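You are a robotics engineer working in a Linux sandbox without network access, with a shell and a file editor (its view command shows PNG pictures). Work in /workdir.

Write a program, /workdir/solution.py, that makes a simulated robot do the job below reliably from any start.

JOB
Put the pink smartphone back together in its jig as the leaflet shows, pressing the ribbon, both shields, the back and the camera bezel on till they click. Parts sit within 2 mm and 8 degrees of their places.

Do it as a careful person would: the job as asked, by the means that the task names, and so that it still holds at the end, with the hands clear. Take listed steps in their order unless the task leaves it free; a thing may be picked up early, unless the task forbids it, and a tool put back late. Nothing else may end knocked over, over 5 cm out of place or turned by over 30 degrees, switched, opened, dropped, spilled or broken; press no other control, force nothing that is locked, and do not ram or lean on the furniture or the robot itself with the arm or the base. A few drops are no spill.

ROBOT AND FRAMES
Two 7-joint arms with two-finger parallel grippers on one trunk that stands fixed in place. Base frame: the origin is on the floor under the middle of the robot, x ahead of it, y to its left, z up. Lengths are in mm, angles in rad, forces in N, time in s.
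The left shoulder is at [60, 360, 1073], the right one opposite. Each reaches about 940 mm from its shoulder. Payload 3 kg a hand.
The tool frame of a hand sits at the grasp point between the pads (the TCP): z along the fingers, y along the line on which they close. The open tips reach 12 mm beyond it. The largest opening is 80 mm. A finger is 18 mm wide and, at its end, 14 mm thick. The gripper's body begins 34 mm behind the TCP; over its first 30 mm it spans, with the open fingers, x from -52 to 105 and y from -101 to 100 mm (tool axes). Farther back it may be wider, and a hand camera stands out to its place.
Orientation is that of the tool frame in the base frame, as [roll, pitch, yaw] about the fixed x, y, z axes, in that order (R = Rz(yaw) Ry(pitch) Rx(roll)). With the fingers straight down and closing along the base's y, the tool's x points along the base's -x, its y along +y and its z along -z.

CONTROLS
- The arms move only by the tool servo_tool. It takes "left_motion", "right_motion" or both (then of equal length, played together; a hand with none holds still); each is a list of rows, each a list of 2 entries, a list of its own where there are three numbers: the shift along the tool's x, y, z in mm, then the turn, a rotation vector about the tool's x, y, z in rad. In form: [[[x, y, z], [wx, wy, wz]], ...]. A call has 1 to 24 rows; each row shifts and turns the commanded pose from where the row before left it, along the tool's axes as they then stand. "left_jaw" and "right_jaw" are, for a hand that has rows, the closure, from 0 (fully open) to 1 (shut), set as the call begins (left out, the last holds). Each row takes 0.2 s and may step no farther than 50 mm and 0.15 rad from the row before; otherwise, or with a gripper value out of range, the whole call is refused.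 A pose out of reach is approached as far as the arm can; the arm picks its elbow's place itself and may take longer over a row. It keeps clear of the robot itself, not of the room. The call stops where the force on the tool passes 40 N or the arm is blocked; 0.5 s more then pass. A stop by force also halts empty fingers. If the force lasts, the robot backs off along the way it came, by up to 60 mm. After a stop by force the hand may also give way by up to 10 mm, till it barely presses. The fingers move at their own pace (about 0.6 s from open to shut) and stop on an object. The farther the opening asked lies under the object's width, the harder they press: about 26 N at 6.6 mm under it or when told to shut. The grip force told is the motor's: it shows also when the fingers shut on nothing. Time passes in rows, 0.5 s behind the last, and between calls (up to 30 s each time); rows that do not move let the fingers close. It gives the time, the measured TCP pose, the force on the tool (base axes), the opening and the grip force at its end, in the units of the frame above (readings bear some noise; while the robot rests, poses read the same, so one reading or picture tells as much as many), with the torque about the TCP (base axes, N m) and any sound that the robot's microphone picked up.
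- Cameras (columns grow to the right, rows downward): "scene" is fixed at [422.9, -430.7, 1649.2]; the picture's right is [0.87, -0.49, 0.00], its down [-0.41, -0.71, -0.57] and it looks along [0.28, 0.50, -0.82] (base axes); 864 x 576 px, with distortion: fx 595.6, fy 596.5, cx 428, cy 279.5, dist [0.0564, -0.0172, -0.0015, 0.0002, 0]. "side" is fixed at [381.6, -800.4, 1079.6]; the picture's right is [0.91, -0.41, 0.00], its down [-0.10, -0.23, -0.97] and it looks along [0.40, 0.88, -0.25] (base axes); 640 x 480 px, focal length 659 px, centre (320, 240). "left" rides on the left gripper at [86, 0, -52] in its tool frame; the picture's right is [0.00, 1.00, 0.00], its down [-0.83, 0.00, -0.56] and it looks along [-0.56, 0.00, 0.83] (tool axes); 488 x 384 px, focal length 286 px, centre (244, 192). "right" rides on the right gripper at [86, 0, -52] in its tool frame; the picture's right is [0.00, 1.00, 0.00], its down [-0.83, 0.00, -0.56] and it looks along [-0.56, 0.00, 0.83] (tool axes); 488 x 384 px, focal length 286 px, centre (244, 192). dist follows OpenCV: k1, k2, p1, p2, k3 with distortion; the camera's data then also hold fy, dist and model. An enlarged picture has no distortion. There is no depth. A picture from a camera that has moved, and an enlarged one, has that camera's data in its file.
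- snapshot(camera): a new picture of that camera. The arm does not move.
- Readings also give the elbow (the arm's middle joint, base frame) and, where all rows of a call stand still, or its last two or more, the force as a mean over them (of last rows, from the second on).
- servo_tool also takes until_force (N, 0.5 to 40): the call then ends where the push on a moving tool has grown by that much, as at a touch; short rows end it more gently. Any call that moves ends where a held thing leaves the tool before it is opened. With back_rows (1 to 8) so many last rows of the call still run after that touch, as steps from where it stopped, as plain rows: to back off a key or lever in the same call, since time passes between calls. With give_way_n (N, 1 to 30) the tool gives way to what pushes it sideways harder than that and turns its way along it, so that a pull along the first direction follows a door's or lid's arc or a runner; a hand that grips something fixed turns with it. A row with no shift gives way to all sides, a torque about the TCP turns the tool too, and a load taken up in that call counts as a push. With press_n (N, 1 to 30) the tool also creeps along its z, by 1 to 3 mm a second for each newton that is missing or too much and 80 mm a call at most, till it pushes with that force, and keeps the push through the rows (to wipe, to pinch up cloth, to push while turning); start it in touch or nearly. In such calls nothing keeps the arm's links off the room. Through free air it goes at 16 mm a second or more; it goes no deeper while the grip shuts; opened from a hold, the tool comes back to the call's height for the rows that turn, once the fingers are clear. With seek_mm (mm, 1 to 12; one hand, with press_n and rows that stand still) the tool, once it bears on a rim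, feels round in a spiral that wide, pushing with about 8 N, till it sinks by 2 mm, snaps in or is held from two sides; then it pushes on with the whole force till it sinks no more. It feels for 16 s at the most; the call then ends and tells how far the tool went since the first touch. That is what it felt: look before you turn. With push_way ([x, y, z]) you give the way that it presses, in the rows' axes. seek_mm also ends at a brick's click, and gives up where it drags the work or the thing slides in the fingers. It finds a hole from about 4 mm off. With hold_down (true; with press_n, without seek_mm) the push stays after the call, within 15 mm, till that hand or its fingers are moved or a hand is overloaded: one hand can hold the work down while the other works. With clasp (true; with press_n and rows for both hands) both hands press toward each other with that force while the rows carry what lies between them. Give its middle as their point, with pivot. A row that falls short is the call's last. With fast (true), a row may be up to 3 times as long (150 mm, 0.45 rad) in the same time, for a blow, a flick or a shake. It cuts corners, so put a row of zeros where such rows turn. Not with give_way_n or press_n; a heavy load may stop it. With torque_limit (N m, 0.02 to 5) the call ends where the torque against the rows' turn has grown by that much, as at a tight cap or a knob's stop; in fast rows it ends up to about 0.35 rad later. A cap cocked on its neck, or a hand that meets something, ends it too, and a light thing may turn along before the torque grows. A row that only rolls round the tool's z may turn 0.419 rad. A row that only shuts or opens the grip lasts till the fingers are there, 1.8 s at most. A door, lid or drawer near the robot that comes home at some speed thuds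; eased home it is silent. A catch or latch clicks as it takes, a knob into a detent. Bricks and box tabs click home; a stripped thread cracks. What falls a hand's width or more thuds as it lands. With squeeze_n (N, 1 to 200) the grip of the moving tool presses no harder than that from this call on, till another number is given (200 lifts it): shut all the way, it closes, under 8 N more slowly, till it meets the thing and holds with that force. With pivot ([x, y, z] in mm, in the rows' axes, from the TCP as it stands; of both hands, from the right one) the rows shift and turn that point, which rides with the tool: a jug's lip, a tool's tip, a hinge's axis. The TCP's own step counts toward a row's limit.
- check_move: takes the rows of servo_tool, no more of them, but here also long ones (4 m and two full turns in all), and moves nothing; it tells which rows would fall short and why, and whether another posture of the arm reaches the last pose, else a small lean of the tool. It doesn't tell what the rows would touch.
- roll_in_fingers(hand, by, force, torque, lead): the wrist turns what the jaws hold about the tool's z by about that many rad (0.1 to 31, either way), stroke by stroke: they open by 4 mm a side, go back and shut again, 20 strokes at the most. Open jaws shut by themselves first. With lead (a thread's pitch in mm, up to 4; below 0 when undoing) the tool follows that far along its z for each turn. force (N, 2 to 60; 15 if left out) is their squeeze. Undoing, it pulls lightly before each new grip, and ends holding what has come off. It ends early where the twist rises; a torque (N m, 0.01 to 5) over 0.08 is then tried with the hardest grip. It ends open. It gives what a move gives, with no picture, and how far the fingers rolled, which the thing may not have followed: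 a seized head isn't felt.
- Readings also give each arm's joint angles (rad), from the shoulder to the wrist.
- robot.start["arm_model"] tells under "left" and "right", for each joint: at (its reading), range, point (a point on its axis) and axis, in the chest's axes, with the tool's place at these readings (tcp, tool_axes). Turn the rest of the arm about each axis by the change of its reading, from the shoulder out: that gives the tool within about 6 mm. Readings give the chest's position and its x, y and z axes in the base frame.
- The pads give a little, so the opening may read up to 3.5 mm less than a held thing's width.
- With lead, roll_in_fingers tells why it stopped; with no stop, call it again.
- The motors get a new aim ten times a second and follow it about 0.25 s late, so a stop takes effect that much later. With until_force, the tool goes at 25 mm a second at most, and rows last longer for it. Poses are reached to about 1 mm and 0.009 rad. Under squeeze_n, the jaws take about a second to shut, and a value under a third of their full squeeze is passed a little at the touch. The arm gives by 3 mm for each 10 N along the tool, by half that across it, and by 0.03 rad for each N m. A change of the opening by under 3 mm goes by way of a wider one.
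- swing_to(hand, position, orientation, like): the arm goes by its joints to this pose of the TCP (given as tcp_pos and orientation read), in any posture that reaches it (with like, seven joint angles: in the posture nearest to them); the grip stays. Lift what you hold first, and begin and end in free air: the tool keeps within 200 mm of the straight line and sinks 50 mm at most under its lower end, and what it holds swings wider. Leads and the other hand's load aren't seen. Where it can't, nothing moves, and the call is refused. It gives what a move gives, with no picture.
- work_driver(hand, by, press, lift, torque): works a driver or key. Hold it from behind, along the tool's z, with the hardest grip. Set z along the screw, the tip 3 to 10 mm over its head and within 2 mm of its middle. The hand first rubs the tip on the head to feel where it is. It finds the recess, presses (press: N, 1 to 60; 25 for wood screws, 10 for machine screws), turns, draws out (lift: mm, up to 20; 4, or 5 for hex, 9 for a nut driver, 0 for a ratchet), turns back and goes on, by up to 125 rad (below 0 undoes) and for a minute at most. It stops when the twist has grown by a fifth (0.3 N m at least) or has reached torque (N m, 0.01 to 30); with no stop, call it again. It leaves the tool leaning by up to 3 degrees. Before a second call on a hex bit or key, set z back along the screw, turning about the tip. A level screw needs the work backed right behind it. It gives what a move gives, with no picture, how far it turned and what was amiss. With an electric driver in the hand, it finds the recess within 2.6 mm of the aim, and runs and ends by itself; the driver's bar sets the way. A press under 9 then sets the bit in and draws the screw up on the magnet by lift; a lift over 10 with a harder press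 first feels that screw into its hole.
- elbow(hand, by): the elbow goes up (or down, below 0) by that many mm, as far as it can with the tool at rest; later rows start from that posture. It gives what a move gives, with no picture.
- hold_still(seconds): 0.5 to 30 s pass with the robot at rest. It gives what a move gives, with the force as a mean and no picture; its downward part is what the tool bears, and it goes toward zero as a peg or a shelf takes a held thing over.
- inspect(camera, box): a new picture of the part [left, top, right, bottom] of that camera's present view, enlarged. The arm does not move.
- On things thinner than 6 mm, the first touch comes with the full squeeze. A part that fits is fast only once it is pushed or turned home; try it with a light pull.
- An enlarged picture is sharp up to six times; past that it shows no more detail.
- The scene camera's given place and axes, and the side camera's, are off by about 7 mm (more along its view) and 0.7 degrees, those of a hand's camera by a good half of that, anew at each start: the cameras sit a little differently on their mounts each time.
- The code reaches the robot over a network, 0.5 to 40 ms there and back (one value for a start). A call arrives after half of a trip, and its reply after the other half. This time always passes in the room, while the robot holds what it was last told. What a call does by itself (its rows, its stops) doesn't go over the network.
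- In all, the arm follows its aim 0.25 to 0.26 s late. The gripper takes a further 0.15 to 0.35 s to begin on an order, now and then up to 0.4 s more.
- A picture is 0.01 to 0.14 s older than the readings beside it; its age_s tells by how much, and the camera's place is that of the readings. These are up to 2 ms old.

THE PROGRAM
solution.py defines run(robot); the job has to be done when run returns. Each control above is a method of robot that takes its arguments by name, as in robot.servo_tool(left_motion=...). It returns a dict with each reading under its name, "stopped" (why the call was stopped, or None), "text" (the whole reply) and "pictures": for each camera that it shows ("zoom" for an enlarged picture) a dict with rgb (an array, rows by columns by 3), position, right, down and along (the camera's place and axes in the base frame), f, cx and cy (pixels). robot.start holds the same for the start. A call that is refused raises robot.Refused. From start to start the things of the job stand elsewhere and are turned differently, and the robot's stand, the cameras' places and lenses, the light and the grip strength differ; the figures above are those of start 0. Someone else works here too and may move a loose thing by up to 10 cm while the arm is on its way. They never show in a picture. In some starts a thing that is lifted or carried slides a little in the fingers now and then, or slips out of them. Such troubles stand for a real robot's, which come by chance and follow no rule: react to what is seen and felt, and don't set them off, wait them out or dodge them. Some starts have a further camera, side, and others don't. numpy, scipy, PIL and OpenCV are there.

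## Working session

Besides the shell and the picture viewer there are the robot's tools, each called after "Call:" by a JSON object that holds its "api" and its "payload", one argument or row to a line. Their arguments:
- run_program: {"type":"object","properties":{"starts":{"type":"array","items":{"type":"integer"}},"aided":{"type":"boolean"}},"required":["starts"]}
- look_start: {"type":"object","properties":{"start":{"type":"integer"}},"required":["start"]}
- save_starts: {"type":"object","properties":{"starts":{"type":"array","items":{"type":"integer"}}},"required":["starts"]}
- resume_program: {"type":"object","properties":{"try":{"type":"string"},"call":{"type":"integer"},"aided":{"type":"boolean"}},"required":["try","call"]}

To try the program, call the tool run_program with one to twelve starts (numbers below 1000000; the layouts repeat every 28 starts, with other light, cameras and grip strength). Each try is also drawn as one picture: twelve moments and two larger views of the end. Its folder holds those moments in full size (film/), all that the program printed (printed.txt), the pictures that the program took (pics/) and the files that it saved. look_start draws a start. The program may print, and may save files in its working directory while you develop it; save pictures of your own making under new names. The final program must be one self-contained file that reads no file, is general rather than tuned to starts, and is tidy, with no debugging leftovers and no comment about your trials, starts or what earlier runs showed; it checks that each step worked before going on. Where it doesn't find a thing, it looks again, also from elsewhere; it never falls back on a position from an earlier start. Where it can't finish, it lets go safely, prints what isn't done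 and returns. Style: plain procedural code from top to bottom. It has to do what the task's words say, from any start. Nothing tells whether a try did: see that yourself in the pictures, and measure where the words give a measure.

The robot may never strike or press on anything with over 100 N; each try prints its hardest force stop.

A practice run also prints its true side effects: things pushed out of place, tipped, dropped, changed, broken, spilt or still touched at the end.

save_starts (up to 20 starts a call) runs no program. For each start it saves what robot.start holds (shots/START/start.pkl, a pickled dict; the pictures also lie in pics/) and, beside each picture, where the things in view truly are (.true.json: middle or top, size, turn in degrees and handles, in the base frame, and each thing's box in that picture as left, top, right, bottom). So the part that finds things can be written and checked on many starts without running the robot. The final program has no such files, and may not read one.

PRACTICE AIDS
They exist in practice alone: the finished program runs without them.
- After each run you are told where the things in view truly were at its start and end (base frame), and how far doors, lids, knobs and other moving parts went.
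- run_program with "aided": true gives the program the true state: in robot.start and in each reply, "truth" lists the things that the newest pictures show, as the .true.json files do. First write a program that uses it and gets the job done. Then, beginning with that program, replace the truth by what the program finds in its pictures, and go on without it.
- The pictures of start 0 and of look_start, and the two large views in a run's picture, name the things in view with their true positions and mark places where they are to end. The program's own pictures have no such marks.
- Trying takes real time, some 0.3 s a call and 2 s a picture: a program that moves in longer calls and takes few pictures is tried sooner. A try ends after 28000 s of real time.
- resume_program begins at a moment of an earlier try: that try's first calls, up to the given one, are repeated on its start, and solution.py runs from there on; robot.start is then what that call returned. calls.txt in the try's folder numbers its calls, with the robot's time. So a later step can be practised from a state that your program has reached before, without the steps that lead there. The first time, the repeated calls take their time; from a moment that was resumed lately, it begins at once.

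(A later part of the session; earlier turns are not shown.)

Call:
{"api": "resume_program", "payload": {
  "try": "101_start175",
  "call": 26
}}

```text
start 175: the program crashed; ended at 63 s after 0 calls; force stops 0; side effects: pr jig was pushed out of place; picture: runs/102_start175/film.png
truly, at the start (base frame, mm): blue logic board middle [761.0, 476.0, 754.0], turned -76.0 degrees; green socket board middle [777.0, 414.0, 754.0], turned -76.0 degrees; loudspeaker module middle [791.0, 362.0, 755.0], turned -76.0 degrees; large silver camera middle [700.0, 466.0, 756.0], turned -76.0 degrees; gold wide camera middle [714.0, 410.0, 756.0], turned -76.0 degrees; red earpiece middle [645.0, 452.0, 755.0], turned -76.0 degrees; coin motor middle [660.0, 396.0, 755.0], turned -76.0 degrees; silver flat battery middle [828.0, -169.0, 755.0], turned -120.0 degrees; orange ribbon strip middle [778.0, -228.0, 753.0], turned -120.0 degrees; steel upper shield middle [746.0, -122.0, 755.0], turned -120.0 degrees; black lower shield middle [678.0, -157.0, 755.0], turned -120.0 degrees; pink back shell middle [707.0, -284.0, 756.0], turned -120.0 degrees; camera bezel middle [674.0, 340.0, 754.0], turned -76.0 degrees; teal sorting board middle [739.0, -208.0, 748.0], turned -120.0 degrees; white sorting board middle [714.0, 410.0, 746.0], turned -76.0 degrees; pink phone chassis middle [765.0, 80.0, 757.0], turned -90.0 degrees
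truly, at the end (base frame, mm): blue logic board middle [761.0, 476.0, 754.0], turned -76.0 degrees; green socket board middle [777.0, 414.0, 754.0], turned -76.0 degrees; loudspeaker module middle [791.0, 362.0, 755.0], turned -76.0 degrees; large silver camera middle [700.0, 466.0, 756.0], turned -76.0 degrees; gold wide camera middle [714.0, 410.0, 756.0], turned -76.0 degrees; red earpiece middle [645.0, 452.0, 755.0], turned -76.0 degrees; coin motor middle [660.0, 396.0, 755.0], turned -76.0 degrees; silver flat battery middle [828.0, -169.0, 755.0], turned -120.0 degrees; orange ribbon strip middle [778.0, -228.0, 753.0], turned -120.0 degrees; steel upper shield middle [746.0, -122.0, 755.0], turned -120.0 degrees; black lower shield middle [678.0, -157.0, 755.0], turned -120.0 degrees; pink back shell middle [707.0, -284.0, 756.0], turned -120.0 degrees; camera bezel middle [674.0, 340.0, 754.0], turned -76.0 degrees; pink phone chassis middle [639.0, 79.0, 757.0], turned -90.0 degrees; aluminium phone jig middle [639.0, 79.0, 749.0], turned -90.0 degrees; teal sorting board middle [739.0, -208.0, 748.0], turned -120.0 degrees
<616.9 81.9 867.4 y-0.1 t22.6> [-0.553, 0.84, 1.093, 2.058, -1.501, 0.798, -1.689]
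Traceback (most recent call last):
  File "solution.py", line 1217, in run
    park(robot, 'left'); print(CALLS[0], fmt(tool('left')), now['reading']['left_joint angles'])
    ~~~~^^^^^^^^^^^^^^^
  File "solution.py", line 1171, in g
    c = CALLS[0]; before = now['phone']; STACK.append(fn.__name__)
                           ~~~^^^^^^^^^
KeyError: 'phone'
```

```bash
cd /workdir && cat build.sh && cat f/xr.py && grep -n "def park" -A45 f/*.py | head -90
```

```text
#!/bin/bash
cd /workdir; cat f/1data.py f/2move.py f/3see.py f/4job.py > final.py
if [ "$1" = final ]; then cp final.py solution.py; else cat final.py f/9dev.py $1 > solution.py; fi
python3 -m py_compile solution.py && wc -l final.py
def run(robot):
    now.update(reading=robot.start, snaps=0, pops=0, hand='left'); robot = Counting(robot)
    print(fmt(tool('left')), now['reading']['left_joint angles'])
    park(robot, 'left'); print(CALLS[0], fmt(tool('left')), now['reading']['left_joint angles'])
f/2move.py:139:def park(robot, hand):
f/2move.py-140-    """Put the hand high at its own side, wrist turned so that its camera is on the far side."""
f/2move.py-141-    pose = level(480, 340 * SIDE[hand], 1000) @ leaning(.3)
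f/2move.py-142-    if tool(hand)[2, 3] < 880:
f/2move.py-143-        move(robot, hand, overhead(tool(hand)), level(*tool(hand)[:2, 3] - (40, 0), 900) @ leaning(.3))
f/2move.py-144-    for attempt in range(4):
f/2move.py-145-        try:
f/2move.py-146-            note(robot.swing_to(hand=hand, position=pose[:3, 3].tolist(), like=[0, -.3, 0, 2.6, 0, .5, -3.14],
f/2move.py-147-                                orientation=Rotation.from_matrix(pose[:3, :3]).as_euler('xyz').tolist()))
f/2move.py-148-            return
f/2move.py-149-        except robot.Refused:
f/2move.py-150-            # The arm finds no way from here, so go halfway in a straight line and ask again.
f/2move.py-151-            move(robot, hand, frame((pose - tool(hand))[:3, 3] / 2) @ tool(hand))
f/2move.py-152-    move(robot, hand, pose)
f/2move.py-153-
f/2move.py-154-
f/2move.py-155-def unwind(robot, hand, anyway=False):
f/2move.py-156-    """Return to the usual posture if the wrist has turned over or wound itself up."""
f/2move.py-157-    angles = now['reading'][hand + '_joint angles']
f/2move.py-158-    if anyway or abs(angles[4]) > 2.5 or angles[6] > 1.5:
f/2move.py-159-        park(robot, hand)
f/2move.py-160-
f/2move.py-161-
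```

```bash
cd /workdir && sed -i "s/hand='left');/hand='left', phone=np.eye(4));/" f/xr.py && ./build.sh f/xr.py && sed -n 1,138p f/2move.py
```

```text
1106 final.py
# The hand camera's frame in the tool frame, as built.
MOUNT = np.array([[0, -.8271, -.562, 86.3], [1, 0, 0, 0], [0, -.562, .8271, -51.9], [0, 0, 0, 1]])
STILL = [[0, 0, 0], [0, 0, 0]]
SIDE = {'left': 1, 'right': -1}

# How far a fit may go from its guess: mm along x, y, z and rad about them.
LYING = (5, 5, .08, .001, .001, .2)
LOOSE = (5, 5, 3, .2, .2, .2)
STEADY = (.3, .3, .08, .001, .001, .003)

now = {}  # what is known of the robot and the job; run() fills it


# ---------------------------------------------------------------- frames
def frame(shift=(0, 0, 0), turn=(0, 0, 0)):
    T = np.eye(4)
    T[:3, :3], T[:3, 3] = Rotation.from_rotvec(turn).as_matrix(), shift
    return T


def level(x, y, z, yaw=0.0):
    return frame((x, y, z), (0, 0, yaw))


def apart(A, B):
    """Shift and rotation vector that lead from frame A to frame B, in A's axes."""
    D = inv(A) @ B
    return np.r_[D[:3, 3], Rotation.from_matrix(D[:3, :3]).as_rotvec()]


def carry(T, points):
    return np.asarray(points, float) @ T[:3, :3].T + T[:3, 3]


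def yaw_of(T):
    return np.arctan2(T[1, 0], T[0, 0])


def raised(T, height):
    return frame((0, 0, height)) @ T


def leaning(lean):
    """Tool frame with the fingers down, leaning along +x, and the camera on that side."""
    return frame(turn=(0, -lean, 0)) @ np.diag([1., -1, -1, 1])


def fingertips(lean):
    """The tool frame when the fingers' lowest edge is at the origin."""
    return leaning(lean) @ frame((9, 0, -12))


# ---------------------------------------------------------------- moving
def tool(hand):
    T, reading = np.eye(4), now['reading']
    T[:3, :3] = Rotation.from_euler('xyz', reading[hand + '_orientation']).as_matrix()
    T[:3, 3] = reading[hand + '_tcp_pos']
    return T


def rows_between(A, B, step, turn=.12):
    d = apart(A, B)
    count = max(1, int(np.ceil(max(norm(d[:3]) / step, norm(d[3:]) / turn))))
    return [[Rotation.from_rotvec(-d[3:] * i / count).apply(d[:3] / count).tolist(), (d[3:] / count).tolist()]
            for i in range(count)]


def note(reply):
    """Keep a reply's readings, and count the catches that it heard take (a snap) and give (a pop)."""
    now['reading'] = reply
    for sound in ('snap', 'pop'):
        now[sound + 's'] += str(reply.get('heard')).count(sound)
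    return reply['stopped']


def play(robot, hand, rows, opening=None, **options):
    """Play the rows. Gives the reason if they were stopped."""
    if opening is not None:
        options[hand + '_jaw'] = float(np.clip(1 - opening / 80, 0, 1))
    for i in range(0, len(rows), 24):
        stopped = note(robot.servo_tool(**{hand + '_motion': rows[i:i + 24]}, **options))
        if stopped:
            return stopped


def move(robot, hand, *poses, step=35, **options):
    rows, at = [], tool(hand)
    for pose in poses:
        rows, at = rows + rows_between(at, pose, step), pose
    return play(robot, hand, rows + [STILL], **options)


def lift(robot, hand, height=25, **options):
    return move(robot, hand, raised(tool(hand), height), step=6, **options)


def overhead(T):
    """The tool frame, raised if need be to where the fingers clear all that is on the table."""
    return raised(T, max(0, TABLE + DECK + 33 - T[2, 3]))


def travel(robot, hand, pose, **options):
    """Go to the pose over the top of things. Gives the reason if the hand didn't get there."""
    for attempt in range(2):
        unwind(robot, hand, anyway=attempt > 0)
        stopped = move(robot, hand, overhead(tool(hand)), overhead(pose), pose, **options)
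        if stopped or max(abs(apart(tool(hand), pose)) / (8, 8, 8, .1, .1, .1)) < 1:
            return stopped
    return 'out of reach'


def reachable(robot, hand, *poses):
    unwind(robot, hand)
    rows = [rows_between(A, B, 1e4, 10)[0] for A, B in zip((tool(hand), *poses), poses)]
    return 'every row is in reach' in robot.check_move(**{hand + '_motion': rows})['text']


def settle(robot, hand, goal, held, reach, within):
    """Bring the frame held, fixed in the hand, to the goal, so that points out to reach (x, y) are within so many mm."""
    for attempt in range(25):
        e = apart(tool(hand) @ held, goal)
        miss = max(abs(e[:2]) + abs(e[5]) * np.array(reach[::-1]))
        if miss < within + .008 * attempt and abs(e[2]) < .6 and max(abs(e[3:])) < .012:
            return None
        e[:3] *= np.where(abs(e[:3]) > 1.2, .9, .6)
        e[3:] *= abs(e[3:]) > .0052
        pose = tool(hand) @ held @ frame(e[:3], e[3:]) @ inv(held)
        # The joints stick on small steps; a hop frees them.
        hop = [raised(pose, 1.5)] if attempt % 2 and within < .5 else []
        stopped = move(robot, hand, *hop, pose, step=2)
        if stopped:
            return stopped


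def downward(hand):
    return (-tool(hand)[2, :3]).tolist()
```

Call:
{"api": "resume_program", "payload": {
  "try": "101_start175",
  "call": 26
}}

```text
start 175: the program ran to its end; ended at 67 s after 2 calls; force stops 0; side effects: pr jig was pushed out of place; picture: runs/103_start175/film.png
truly, at the start (base frame, mm): blue logic board middle [761.0, 476.0, 754.0], turned -76.0 degrees; green socket board middle [777.0, 414.0, 754.0], turned -76.0 degrees; loudspeaker module middle [791.0, 362.0, 755.0], turned -76.0 degrees; large silver camera middle [700.0, 466.0, 756.0], turned -76.0 degrees; gold wide camera middle [714.0, 410.0, 756.0], turned -76.0 degrees; red earpiece middle [645.0, 452.0, 755.0], turned -76.0 degrees; coin motor middle [660.0, 396.0, 755.0], turned -76.0 degrees; silver flat battery middle [828.0, -169.0, 755.0], turned -120.0 degrees; orange ribbon strip middle [778.0, -228.0, 753.0], turned -120.0 degrees; steel upper shield middle [746.0, -122.0, 755.0], turned -120.0 degrees; black lower shield middle [678.0, -157.0, 755.0], turned -120.0 degrees; pink back shell middle [707.0, -284.0, 756.0], turned -120.0 degrees; camera bezel middle [674.0, 340.0, 754.0], turned -76.0 degrees; teal sorting board middle [739.0, -208.0, 748.0], turned -120.0 degrees; white sorting board middle [714.0, 410.0, 746.0], turned -76.0 degrees; pink phone chassis middle [765.0, 80.0, 757.0], turned -90.0 degrees
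truly, at the end (base frame, mm): blue logic board middle [761.0, 476.0, 754.0], turned -76.0 degrees; green socket board middle [777.0, 414.0, 754.0], turned -76.0 degrees; loudspeaker module middle [791.0, 362.0, 755.0], turned -76.0 degrees; large silver camera middle [700.0, 466.0, 756.0], turned -76.0 degrees; gold wide camera middle [714.0, 410.0, 756.0], turned -76.0 degrees; red earpiece middle [645.0, 452.0, 755.0], turned -76.0 degrees; coin motor middle [660.0, 396.0, 755.0], turned -76.0 degrees; silver flat battery middle [828.0, -169.0, 755.0], turned -120.0 degrees; orange ribbon strip middle [778.0, -228.0, 753.0], turned -120.0 degrees; steel upper shield middle [746.0, -122.0, 755.0], turned -120.0 degrees; black lower shield middle [678.0, -157.0, 755.0], turned -120.0 degrees; pink back shell middle [707.0, -284.0, 756.0], turned -120.0 degrees; camera bezel middle [674.0, 340.0, 754.0], turned -76.0 degrees; white sorting board middle [714.0, 410.0, 746.0], turned -76.0 degrees; teal sorting board middle [739.0, -208.0, 748.0], turned -120.0 degrees; pink phone chassis middle [639.0, 79.0, 757.0], turned -90.0 degrees
<616.7 81.9 867.3 y-0.1 t22.6> [-0.553, 0.84, 1.093, 2.058, -1.501, 0.798, -1.689]
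2 <479.5 339.8 1000.4 y-0.2 t17.3> [0.131, -0.403, -0.093, 2.791, -0.117, 0.454, -3.007]
```

```bash
cd /workdir && ./build.sh final && cp -r f bak/f_104 && cp solution.py bak/solution_104.py && cat f/1data.py | cut -c1-170 | head -150
```

```text
1106 final.py
"""Put the pink smartphone back together in its jig.

The hand cameras are calibrated on the empty chassis, and the jig is drawn to where both hands reach all of it.
Each part, in the leaflet's order, is then found by its colours, measured by its edges, carried over its place and
let go just above it. It is looked at there, nudged if it lies off, and pressed if it is to click; a part that is
lost on the way is sought and fetched again. At the end the jig is pushed back and the hands stand clear.
"""
import cv2
import numpy as np
from numpy.linalg import inv, norm
from scipy.optimize import least_squares
from scipy.spatial.transform import Rotation

# ---------------------------------------------------------------- the kit
# A thing's frame has its origin in the middle of its underside (the chassis: of its deck), x towards
# the phone's top and z up.
# Each part, in the leaflet's order: length, width, height, its place in the chassis' frame, the
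# height of the fingertips over its underside, and in how many turns it looks the same.
PARTS = {'logic board': (30, 40, 2.3, (37.5, -8, -2), -.4, 1),
         'gold camera': (10, 10, 5.2, (42, 21, -2), 1.3, 4),
         'silver camera': (12, 12, 5.2, (57, 21, -2), 1.3, 4),
         'earpiece': (7, 14, 3.2, (60.5, -1, -2), .6, 2),
         'black camera': (8, 8, 3.9, (60, -20, -2), .6, 4),
         'socket board': (16, 26, 2.3, (-56, 2, -2), -.4, 1),
         'loudspeaker': (17, 14, 3.7, (-55.5, -20.5, -2), .8, 2),
         'coin motor': (10, 10, 3.4, (-56, 23, -2), -.45, 360),
         'battery': (62, 56, 3.6, (-12, 0, -2), -1, 1),
         'ribbon': (85, 10, .6, (-12.5, 0, 2.3), -2.2, 2),
         'lower shield': (20, 60, 3, (-56, 0, 0), .2, 1),
         'upper shield': (45, 44, 3, (43.4, -8, 0), .2, 1),
         'back': (138, 66, 5, (0, 0, 0), .5, 1),
         'bezel': (31, 17, 2.7, (49.9, 21.1, 3.8), .3, 2)}
CLICKING = ('ribbon', 'lower shield', 'upper shield', 'back', 'bezel')
TABLE, POSTS, DECK = 740, 13, 19  # the table's height; over it the boards' posts and the chassis' deck

# Outlines from above: x, y, length, width (0: a circle), z of the foot, z of the top, contrast,
# corner radius, colour. Contrast is 1 where the inside is darker, -1 where it is lighter, 2 and -2 where
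# it is more and less red, 0 where it may be anything, and None where the edge isn't used for measuring.
BLACK, DARK, STEEL, WHITE, GLASS = (18, 18, 22), (50, 50, 55), (160, 160, 162), (215, 215, 215), (22, 26, 45)
GOLD, COPPER, RED, PINK, TEAL = (190, 145, 45), (190, 112, 58), (175, 50, 45), (190, 45, 100), (50, 145, 145)
OUTLINES = {
    'chassis': [(0, 0, 138, 66, 0, 0, None, 9, PINK), (0, 0, 135.05, 63.05, 0, .8, -2, 9, (135, 138, 145))] + [
        (*place[:2], length + .6, (width + .6) * (turns < 360), 0, 0, 1, 1.2, (60, 62, 68))
        for length, width, _, place, _, turns in PARTS.values() if place[2] < 0] + [
        (37.5, -7.9, 16, 23.6, -2, -2, -1, 1.5, COPPER), (-11.95, 14.56, 47.6, 9.1, -2, -2, -1, 1.5, WHITE),
        (-11.95, -14.72, 47.6, 9.1, -2, -2, -1, 1.5, WHITE)],
    'logic board': [(0, 0, 30, 40, .3, 1.1, 0, 1.5, (40, 78, 145)), (-11.05, 8, 4.5, 9.5, 2.15, 2.15, -1, .6, WHITE),
                    (-11.05, 8, 1.5, 7.45, 2.3, 2.3, 1, .4, DARK), (5, -8, 15.7, 19.7, 2.15, 2.25, 0, 1, STEEL),
                    (7, 11, 11, 11, 1.55, 1.8, 0, 1, DARK), (-9.6, -10, 6.8, 11.7, 1.95, 1.95, 0, 1, COPPER)],
    'socket board': [(0, 0, 15.9, 25.9, .1, 1.05, 0, 1.2, (50, 135, 80)), (4.5, -2, 4.45, 9.45, 2.15, 2.15, -1, .6, WHITE),
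                     (4.5, -2, 1.5, 7.45, 2.3, 2.3, 1, .4, DARK), (-3, 8, 2.7, 3.7, 1.95, 1.95, 0, .7, GOLD),
                     (-4.5, -2, 7, 8.5, 2.3, 2.3, None, 1, STEEL)],
    'loudspeaker': [(0, 0, 16.8, 13.8, .45, 2.95, 1, 1.5, DARK), (0, 0, 12.95, 9.7, 3.7, 3.7, -1, 1, COPPER)],
    'silver camera': [(0, 0, 11.8, 11.8, .8, 3.7, 0, 1.2, STEEL), (0, 0, 9.47, 0, 4.4, 5.2, 1, 0, DARK),
                      (0, 0, 6.55, 0, 5.15, 5.15, 0, 0, GLASS)],
    'gold camera': [(0, 0, 9.8, 9.8, .8, 3.7, 0, 1.2, GOLD), (0, 0, 7.48, 0, 4.4, 5.2, 1, 0, DARK),
                    (0, 0, 5.16, 0, 5.15, 5.15, 0, 0, GLASS)],
    'black camera': [(0, 0, 7.8, 7.8, .2, 2.5, 1, 1.2, DARK), (0, 0, 3.83, 0, 3.87, 3.87, 0, 0, GLASS),
                     (0, 0, 2, 0, 3.9, 3.9, -1, 0, GLASS)],
    'earpiece': [(0, 0, 6.8, 13.8, .4, 2.5, 0, 1.2, RED), (0, 0, 4.15, 10.5, 3.2, 3.2, 0, .8, (150, 140, 135))],
    'coin motor': [(0, 0, 9.8, 0, .2, 3.1, 0, 0, STEEL), (0, 0, 7.17, 0, 3.35, 3.35, 0, 0, (65, 105, 185))],
    'bezel': [(0, 0, 30, 16, 2.66, 2.66, 1, 4.6, BLACK), (7.3, 0, 9.1, 0, 2.72, 2.72, -1, 0, DARK),
              (-7.3, 0, 9.1, 0, 2.72, 2.72, -1, 0, DARK)],
    'battery': [(0, 0, 62, 56, 3.3, 3.4, 0, 2, (180, 180, 182)), (27.8, 0, 6.4, 56, 3.6, 3.6, None, 0, GOLD),
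                (-21.2, -11.55, 8.75, 23.05, 3.62, 3.62, -1, 1, STEEL)],
    'ribbon': [(0, 0, 85, 10, .6, .6, 0, 9, COPPER), (39, 0, 6.9, 9.9, -.4, -.4, 0, 1, STEEL),
               (-39, 0, 6.9, 9.9, -.4, -.4, 0, 1, STEEL)],
    'upper shield': [(0, 0, 44.9, 44, 2.85, 2.95, 0, 6.5, STEEL), (-7, 0, 22, 34, 3, 3, 1, 1, DARK),
                     (17.05, 7, 3, 12, 3, 3, 0, .6, RED)],
    'lower shield': [(0, 0, 20, 60, 2.7, 3, 0, 6, (40, 42, 46)), (0, -20.5, 12, 10, 3.3, 3.3, -1, 1, STEEL),
                     (-6, 7.7, 3.05, 32, 3.25, 3.25, -1, 1.4, GOLD), (0, 22.2, 10, 3, 3.25, 3.25, None, 0, GOLD)],
    'back': [(0, 0, 138, 66, 4.2, 5, 0, 11, PINK), (49.9, 21.1, 28.2, 14.2, 4.8, 4.8, 0, 3.5, (70, 95, 95))]}
# The contrasts of a part's first outlines against its grey pocket, where a dark part's own edge doesn't show.
IN_POCKET = {'logic board': [-2], 'socket board': [-2], 'gold camera': [2], 'earpiece': [2, -2],
             'black camera': [None], 'loudspeaker': [None]}
```

```bash
cd /workdir && cat f/4job.py | cut -c1-170 | head -330
```

```text
# ---------------------------------------------------------------- the phone and its jig
def place(name):
    return now['phone'] @ frame(PARTS[name][3])


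def body(name, T, around=.1, above=-.3):
    length, width, height = PARTS[name][:3]
    return T, (-length / 2 - around, -width / 2 - around, 0), (length / 2 + around, width / 2 + around, height + above)


def bodies(*but):
    return [body(name, place(name)) for name in now['fitted'] if name not in but]


def phone_outlines(names):
    """The outlines of the chassis with these parts in it."""
    return OUTLINES['chassis'] * ('back' not in names) + [
        (x + PARTS[name][3][0], y + PARTS[name][3][1], length, width, foot + PARTS[name][3][2], top + PARTS[name][3][2], *rest)
        for name in names if name in ('back', 'bezel') or 'back' not in names
        for x, y, length, width, foot, top, *rest in OUTLINES[name]]


def sight_phone(view, hand, shift=0, boxes=()):
    """Measure the phone anew, within shift mm of where it was. Tells whether the view shows it there."""
    outlines = phone_outlines([name for name in now['fitted'] if name in CLICKING])
    view = behind(view, [*boxes, *bodies('back')])
    last = level(*now['phone'][:2, 3], now['deck'][hand], yaw_of(now['phone']))
    T, share = closest(refine([view], outlines, last, STEADY, reaches) for reaches in ((4, 3, 2, 2), (8, 6, 4, 3, 2, 2)))
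    if shift:
        moved = refine([view], outlines, search(view, outlines, last, shift, shift / 100), LYING)
        if moved[1] > share + (.1 if norm(moved[0][:2, 3] - T[:2, 3]) > 1 else -.03):
            T, share = moved
    if share > .55:
        now['phone'] = T
    return share > .55


def spot_phone(robot, hand):
    """Find the phone roughly, from high up."""
    x, y = now['phone'][:2, 3]
    for dx, dy, lean in ((-40, 0, .6), (0, 130, .4), (0, -130, .4), (-120, 0, .6)):
        point = (x + dx, y + dy, TABLE + DECK)
        look_from(robot, hand, point, 0, lean, 360, opening=80)
        found = spot(shoot(robot, hand, point, 500), phone_outlines(now['fitted']), TABLE + DECK, 1)
        if found and found[0][0] > .42:
            now['phone'] = found[0][1]
            return
    raise RuntimeError('the phone is not to be seen')


def find_phone(robot, hand):
    """Measure the phone from close by, where it was or wherever it now is."""
    for lean in (.4, .4, .2):
        look_from(robot, hand, now['phone'][:3, 3], 0, lean, 200, opening=80)
        if sight_phone(shoot(robot, hand, now['phone'][:3, 3], 170), hand, 12):
            return
        spot_phone(robot, hand)
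    raise RuntimeError('the phone cannot be measured')


def calibrate(robot, hand):
    """Find how the hand's camera really sits, and the chassis, from several views of the empty chassis."""
    outlines, free = OUTLINES['chassis'], (20, 20, 20, .03, .03, .1)
    for attempt in range(3):
        tools, seen = [], []
        for yaw, lean in ((0, .75), (.7, .2), (0, .1), (-.7, .3), (-1.3, .2), (-.4, .55)):
            look_from(robot, hand, now['phone'][:3, 3], yaw * SIDE[hand], lean, 160, opening=80)
            view = shoot(robot, hand, now['phone'][:3, 3], 135)
            guesses = [search(view, outlines, along_sight(view, now['phone'], rise), 22, .08) for rise in (0, -10, 10, -20, 20)]
            T, _ = closest(refine([view], outlines, guess, free, (12, 10, 8, 6, 4)) for guess in guesses)
            T, share = refine([view], outlines, T, free, (4, 3, 2, 2))
            if share > .6:
                tools.append(view['tool'])
                seen.append(inv(view['eye']) @ T)

        def misfit(x):
            camera, chassis = MOUNT @ frame(x[:3], x[3:6]), level(*x[6:])
            return np.concatenate([apart(chassis, A @ camera @ B) / [.13, .13, .1, .0012, .0012, .0008]
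                                   for A, B in zip(tools, seen)] + [x[:6] / [5, 5, 5, .008, .008, .008]])

        if len(seen) >= 5:
            best = least_squares(misfit, np.r_[np.zeros(6), now['phone'][:3, 3], yaw_of(now['phone'])],
                                 x_scale='jac', loss='soft_l1', f_scale=2)
            if np.sqrt(np.mean(best.fun ** 2)) < 2.5:
                now['camera'][hand] = MOUNT @ frame(best.x[:3], best.x[3:6])
                now['phone'], now['deck'][hand] = level(*best.x[6:]), best.x[8]
                return
        spot_phone(robot, hand)
    raise RuntimeError(f'the {hand} camera cannot be calibrated')


def pull_jig(robot, hand):
    """Draw the jig, by the chassis in it, to where both hands can work on all of it."""
    hold = level(-15, 0, 9) @ leaning(.35)
    for attempt in range(6):
        distance = min(130 - now['pulled'], now['phone'][0, 3] - 635)
        if distance < 20:
            return
        if attempt == 5:
            raise RuntimeError('the jig cannot be drawn within reach')
        travel(robot, hand, raised(now['phone'] @ hold, 25), opening=80)
        if sight_phone(shoot(robot, hand, now['phone'][:3, 3], 110), hand, 6):
            before = now['phone'][0, 3]
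            move(robot, hand, now['phone'] @ hold, step=5, until_force=5)
            # A touch at the very end is the jig's plate; one before it is the chassis' rim.
            if tool(hand)[2, 3] < (now['phone'] @ hold)[2, 3] + 2.5:
                play(robot, hand, [STILL] * 7, opening=0, squeeze_n=16)
                if holds(hand, 66):
                    # Bearing down keeps the chassis from riding up over the jig's stops.
                    play(robot, hand, [STILL] * 4, press_n=6, push_way=downward(hand))
                    move(robot, hand, frame((-distance, 0, 0)) @ tool(hand), step=7, press_n=6, push_way=downward(hand))
                    now['phone'] = level(*(tool(hand) @ inv(hold))[:3, 3], yaw_of(now['phone']))
                    now['pulled'] += before - now['phone'][0, 3]
            let_go(robot, hand, 80)
        find_phone(robot, hand)


def push_jig_back(robot):
    """Push the jig by its near end, with the back of a finger, as far as it was drawn."""
    if now['pulled'] < 15:
        return
    hand, gap = use(robot, nearer()), 6
    find_phone(robot, hand)
    for attempt in range(5):
        before = now['phone'][0, 3]
        start = now['phone'] @ level(-88 - 14 - gap, 0, -2, SIDE[hand] * np.pi / 2) @ leaning(0)
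        travel(robot, hand, raised(start, 40), opening=0)
        if not move(robot, hand, start, step=5, until_force=4):
            move(robot, hand, frame((now['pulled'] + gap, 0, 0)) @ start, step=4, until_force=25)
            now['phone'] = frame((max(0, tool(hand)[0, 3] - start[0, 3] - gap), 0, 0)) @ now['phone']
            move(robot, hand, frame((-8, 0, 0)) @ tool(hand), step=4)
        lift(robot, hand, 45)
        find_phone(robot, hand)
        now['pulled'] -= now['phone'][0, 3] - before
        if now['pulled'] < 15:
            return
    raise RuntimeError('the jig is not back in its place')


# ---------------------------------------------------------------- finding and taking a part
def posts(hand):
    return now['deck'][hand] - DECK + POSTS


def survey(robot, hand, x, y, tiled):
    """Views from high over the point: one wide, or four closer ones for small parts."""
    look_from(robot, hand, (x - 45, y, posts(hand)), 0, .6, 370, opening=0)
    tiles = [(x + dx, y + dy, posts(hand)) for dx in (-72, 72) for dy in (-92, 92)]
    return [shoot(robot, hand, tile, 195) for tile in tiles] if tiled else [shoot(robot, hand, (x, y, posts(hand)), 550)]


def sightings(views, hand, name, mat=None):
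    """Where the part may be in these views, likeliest first; never where another part has been fitted."""
    found = [pair for view in views for pair in spot(view, OUTLINES[name], posts(hand), PARTS[name][5], mat=mat)]
    return [T for _, T in distinct([(score, T) for score, T in found if not is_fitted(T, name)], max(PARTS[name][:2]) / 2)]


def is_fitted(T, name):
    """Whether what was taken for this part, at T, is another part of its layer that is already in the phone."""
    return any(norm(T[:2, 3] - place(other)[:2, 3]) < 5 and PARTS[other][3][2] == PARTS[name][3][2] for other in now['fitted'])


def find(robot, hand, name, guesses, yaw, misses):
    """Look for the part: where it is expected, then round there, then over the hand's side of the table."""
    small, side = hand == 'left', SIDE[hand]
    x, y = guesses[0][:2, 3] if guesses else (750, 200 * side)
    for station in ((x, y), (790, 350 * side), (700, 230 * side), (x + 40, y - 80 * side), (670, 100 * side), None):
        for guess in guesses:
            found = examine(robot, hand, name, guess, yaw, misses)
            if found:
                return found
        if station:
            views = survey(robot, hand, *station, small)
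            guesses = sightings(views, hand, name) if small else sightings(views, hand, name, TEAL)[:2] + sightings(views, hand, name)[:2]
    raise RuntimeError(f'the {name} is not to be found')


def examine(robot, hand, name, guess, yaw, misses):
    """Look closely at what may be the part, then from over the grip. Gives (pose, grip, width gripped) or None."""
    outlines, size, turns = OUTLINES[name], max(PARTS[name][:2]), PARTS[name][5]
    point = (*guess[:2, 3], posts(hand))
    look_close(robot, hand, point, .45, size, min(80, PARTS[name][1] + 14))
    above = shoot(robot, hand, point, 1.2 * size + 45)
    T, share = recognise(above, hand, name)
    if share < .6:
        return None
    # Of the turns in which the part looks the same, take the one nearest to the expected yaw.
    T = T @ level(0, 0, 0, round((yaw - yaw_of(T)) * turns / 2 / np.pi) * 2 * np.pi / turns)
    for look in range(2):
        guess, grip, across = choose_grip(robot, hand, name, T, misses)
        opening = min(80, across + (14 if abs(guess[2, 3] - posts(hand)) < 2 else 8))
        if travel(robot, hand, raised(guess @ grip, max(22, posts(hand) + 22 - guess[2, 3])), opening=opening):
            return None
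        close = shoot(robot, hand, guess[:3, 3], size + 22)
        T, share = measure_aslant([close, above], hand, name, guess)
        if share < .55 or max(abs(apart(guess, T)) / (4, 4, 4, .2, .2, 9)) < 1:
            break
    if np.arccos(min(1, T[2, 2])) * size < 1.5:
        z = posts(hand) if abs(T[2, 3] - posts(hand)) < 1.2 else T[2, 3]
        T, share = refine([close], outlines, level(*T[:2, 3], z, yaw_of(T)), LYING)
    # An empty pocket can pass for a dark part, but for one that lies inside the chassis.
    x, y, z = carry(inv(now['phone']), T[:3, 3])
    return (T, grip, across) if share > .55 and not (abs(x) < 69 and abs(y) < 33 and z < -3) else None


def aslant(name, T):
    """Eight ways in which a part near T may have come down with an edge on something."""
    most = np.minimum(.35, 8 / np.array(PARTS[name][1::-1]))
    return [T @ frame(turn=(*most * (np.cos(a), np.sin(a)), 0)) for a in np.arange(8) * np.pi / 4]


def measure_aslant(views, hand, name, guess):
    """Measure a part that, unless it stands on its post, may have come down aslant on something."""
    T, share = measure(views, OUTLINES[name], guess, 4, .03)
    if share > (.57 if abs(T[2, 3] - posts(hand)) < 1.2 else .7):
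        return T, share
    for tilted in aslant(name, guess):
        fit = measure(views, OUTLINES[name], tilted, 12, .03)
        if fit[1] > max(.65, share + .05):
            T, share = fit
    return T, share


def recognise(view, hand, name):
    """The part's pose in a close view from above, at whatever height it lies, and the share of its edges that fit."""
    outlines, size = OUTLINES[name], max(PARTS[name][:2])
    turn, best = .8 if PARTS[name][5] == 4 else .15, (None, 0)
    for score, T in spot(view, outlines, posts(hand), PARTS[name][5], fine=1.5)[:2]:
        if is_fitted(T, name):
            continue
        for rise in (0, -6, 6, -12):
            guess = search(view, outlines, along_sight(view, T, rise), 2 + size / 30, turn)
            fit = refine([view], outlines, guess, (5, 5, 1.5, .02, .02, .2))
            if fit[1] > best[1] + .05:
                best = fit
            if best[1] > .8:
                return best
        # A large part that lies aslant is too foreshortened to fit a level outline.
        for guess in aslant(name, T) if size > 25 and score > .5 else ():
            fit = refine([view], outlines, search(view, outlines, guess, 2 + size / 30, turn), LOOSE, (8, 6, 4, 2.5, 2))
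            if fit[1] > max(.8, best[1] + .1):
                return fit
    return best


def headroom(pose, across, margin, boxes):
    """How far the tool must rise from the pose for its fingers, opened margin mm a side, to clear the boxes."""
    tips = carry(pose, [(x, side * (across / 2 + y), 12) for x in range(-9, 10) for y in range(15 + margin) for side in (1, -1)])
    need = -np.inf
    for T, low, high in boxes:
        own = carry(inv(T), tips)
        over = ((own[:, :2] > np.array(low[:2]) - 1) & (own[:, :2] < np.array(high[:2]) + 1)).all(1)
        need = np.max(high[2] + .3 - own[over, 2], initial=need)
    return need


def phone_boxes():
    return [(now['phone'], (-69, -33, -9), (69, 33, .5)), *bodies()]


def stances(name):
    """Ways to set the fingers on the part, best first: their lean, and how far short of its middle their low edge is."""
    # The round motor touches the pads on a line, which must be well clear of their edge; the battery must balance.
    short = {'coin motor': 3.5, 'battery': 5}.get(name, 2.5)
    # The thin ribbon could flip over between the pads' corners, so it gets their whole width.
    return [(.06, 9)] * (name == 'ribbon') + [(lean, short) for lean in (.25, .45, .12)]


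def choose_grip(robot, hand, name, T, misses):
    """The part's pose, a tool frame in it that has room and reach, and the width gripped. Each miss skips a choice."""
    length, width, _, _, depth, turns = PARTS[name]
    # Where the other parts stand or stood there are posts, and so there are where this one has fallen off its own.
    stands = [body(other, seen[0]) for other, seen in now['seen'].items()
              if seen and (norm(seen[0][:2, 3] - T[:2, 3]) > 12 or abs(T[2, 3] - posts(hand)) > 2)]
    choices = []
    for turn in np.array([0, .5, -.5, 1]) * np.pi * SIDE[hand]:
        same = round(turn * turns / 2 / np.pi) * 2 * np.pi / turns
        pose, askew = T @ level(0, 0, 0, same), turn - same
        along, across = (width, length) if abs(askew) > 1 else (length, width)
        if across > 70 or abs(askew) > 2 or abs(yaw_of(pose)) > 2.8 or abs(yaw_of(pose) + askew) > 2.3:
            continue
        for shift in (0, -15, 15) if along > 42 else (0,):
            grips = [level(0, 0, 0, askew) @ frame((shift - short, 0, depth)) @ fingertips(lean) for lean, short in stances(name)]
            need = headroom(pose @ grips[0], across, 5, stands + phone_boxes())
            roll = abs((pose @ grips[0])[2, 1])
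            cost = max(0, need) // 1.5 + clearance(name, inv(grips[0]), across) // 5 + roll // .15 + abs(shift) / 30
            choices.append((cost, pose, grips, across))
    choices.sort(key=lambda choice: choice[0])
    for k in range(len(choices)):
        _, pose, grips, across = choices[(k + misses) % len(choices)]
        for grip in grips:
            if reachable(robot, hand, raised(pose @ grip, 25), pose @ grip, raised(place(name) @ grip, 25), place(name) @ grip):
                return pose, grip, across
    raise RuntimeError(f'the {name} lies out of reach')


def holds(hand, across):
    reading = now['reading']
    return reading[hand + '_grasp_force'] > 2.5 and -2.3 < reading[hand + '_grip_width'] - across < 1.5


def let_go(robot, hand, opening):
    play(robot, hand, [STILL] * 4, opening=opening)
    lift(robot, hand)


def in_jaws(held, spread):
    """A spread given along and across the jaws, in the held part's own axes."""
    return np.array(spread)[[1, 0, 2, 4, 3, 5]] if abs(held[1, 0]) > .7 else spread


def sight_gripped(view, name, held):
    """The pose of a part just gripped, and the share of its edges that fit. It may have tipped about the jaws' line."""
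    outlines, T = OUTLINES[name], view['tool'] @ held
    fits = [refine([view], outlines, search(view, outlines, T, 1.5, 0), in_jaws(held, (1, .15, .08, .002, .01, .002)))]
    if fits[0][1] < .55:
        fits += [refine([view], outlines, search(view, outlines, T @ frame(turn=tip * held[1, :3]), 4, 0),
                        in_jaws(held, (1, .5, 1, .005, .1, .003)), (10, 6, 4, 2.5, 2)) for tip in (0, -.2, .2)]
    return closest(fits)


def grasp(robot, hand, name, T, grip, across):
    """Take the part up. Gives its frame in the tool frame, or None."""
    pose = T @ grip
    if not move(robot, hand, raised(pose, 2), step=5, until_force=3):
        if abs(T[2, 3] - posts(hand)) < .5:
            settle(robot, hand, pose, np.eye(4), (0, 0), .6 if across > 15 else .35)
        else:
            move(robot, hand, raised(pose, -.6), step=1, until_force=2)
    if tool(hand)[2, 3] - pose[2, 3] > OUTLINES[name][0][5] - PARTS[name][4] + .5:
```

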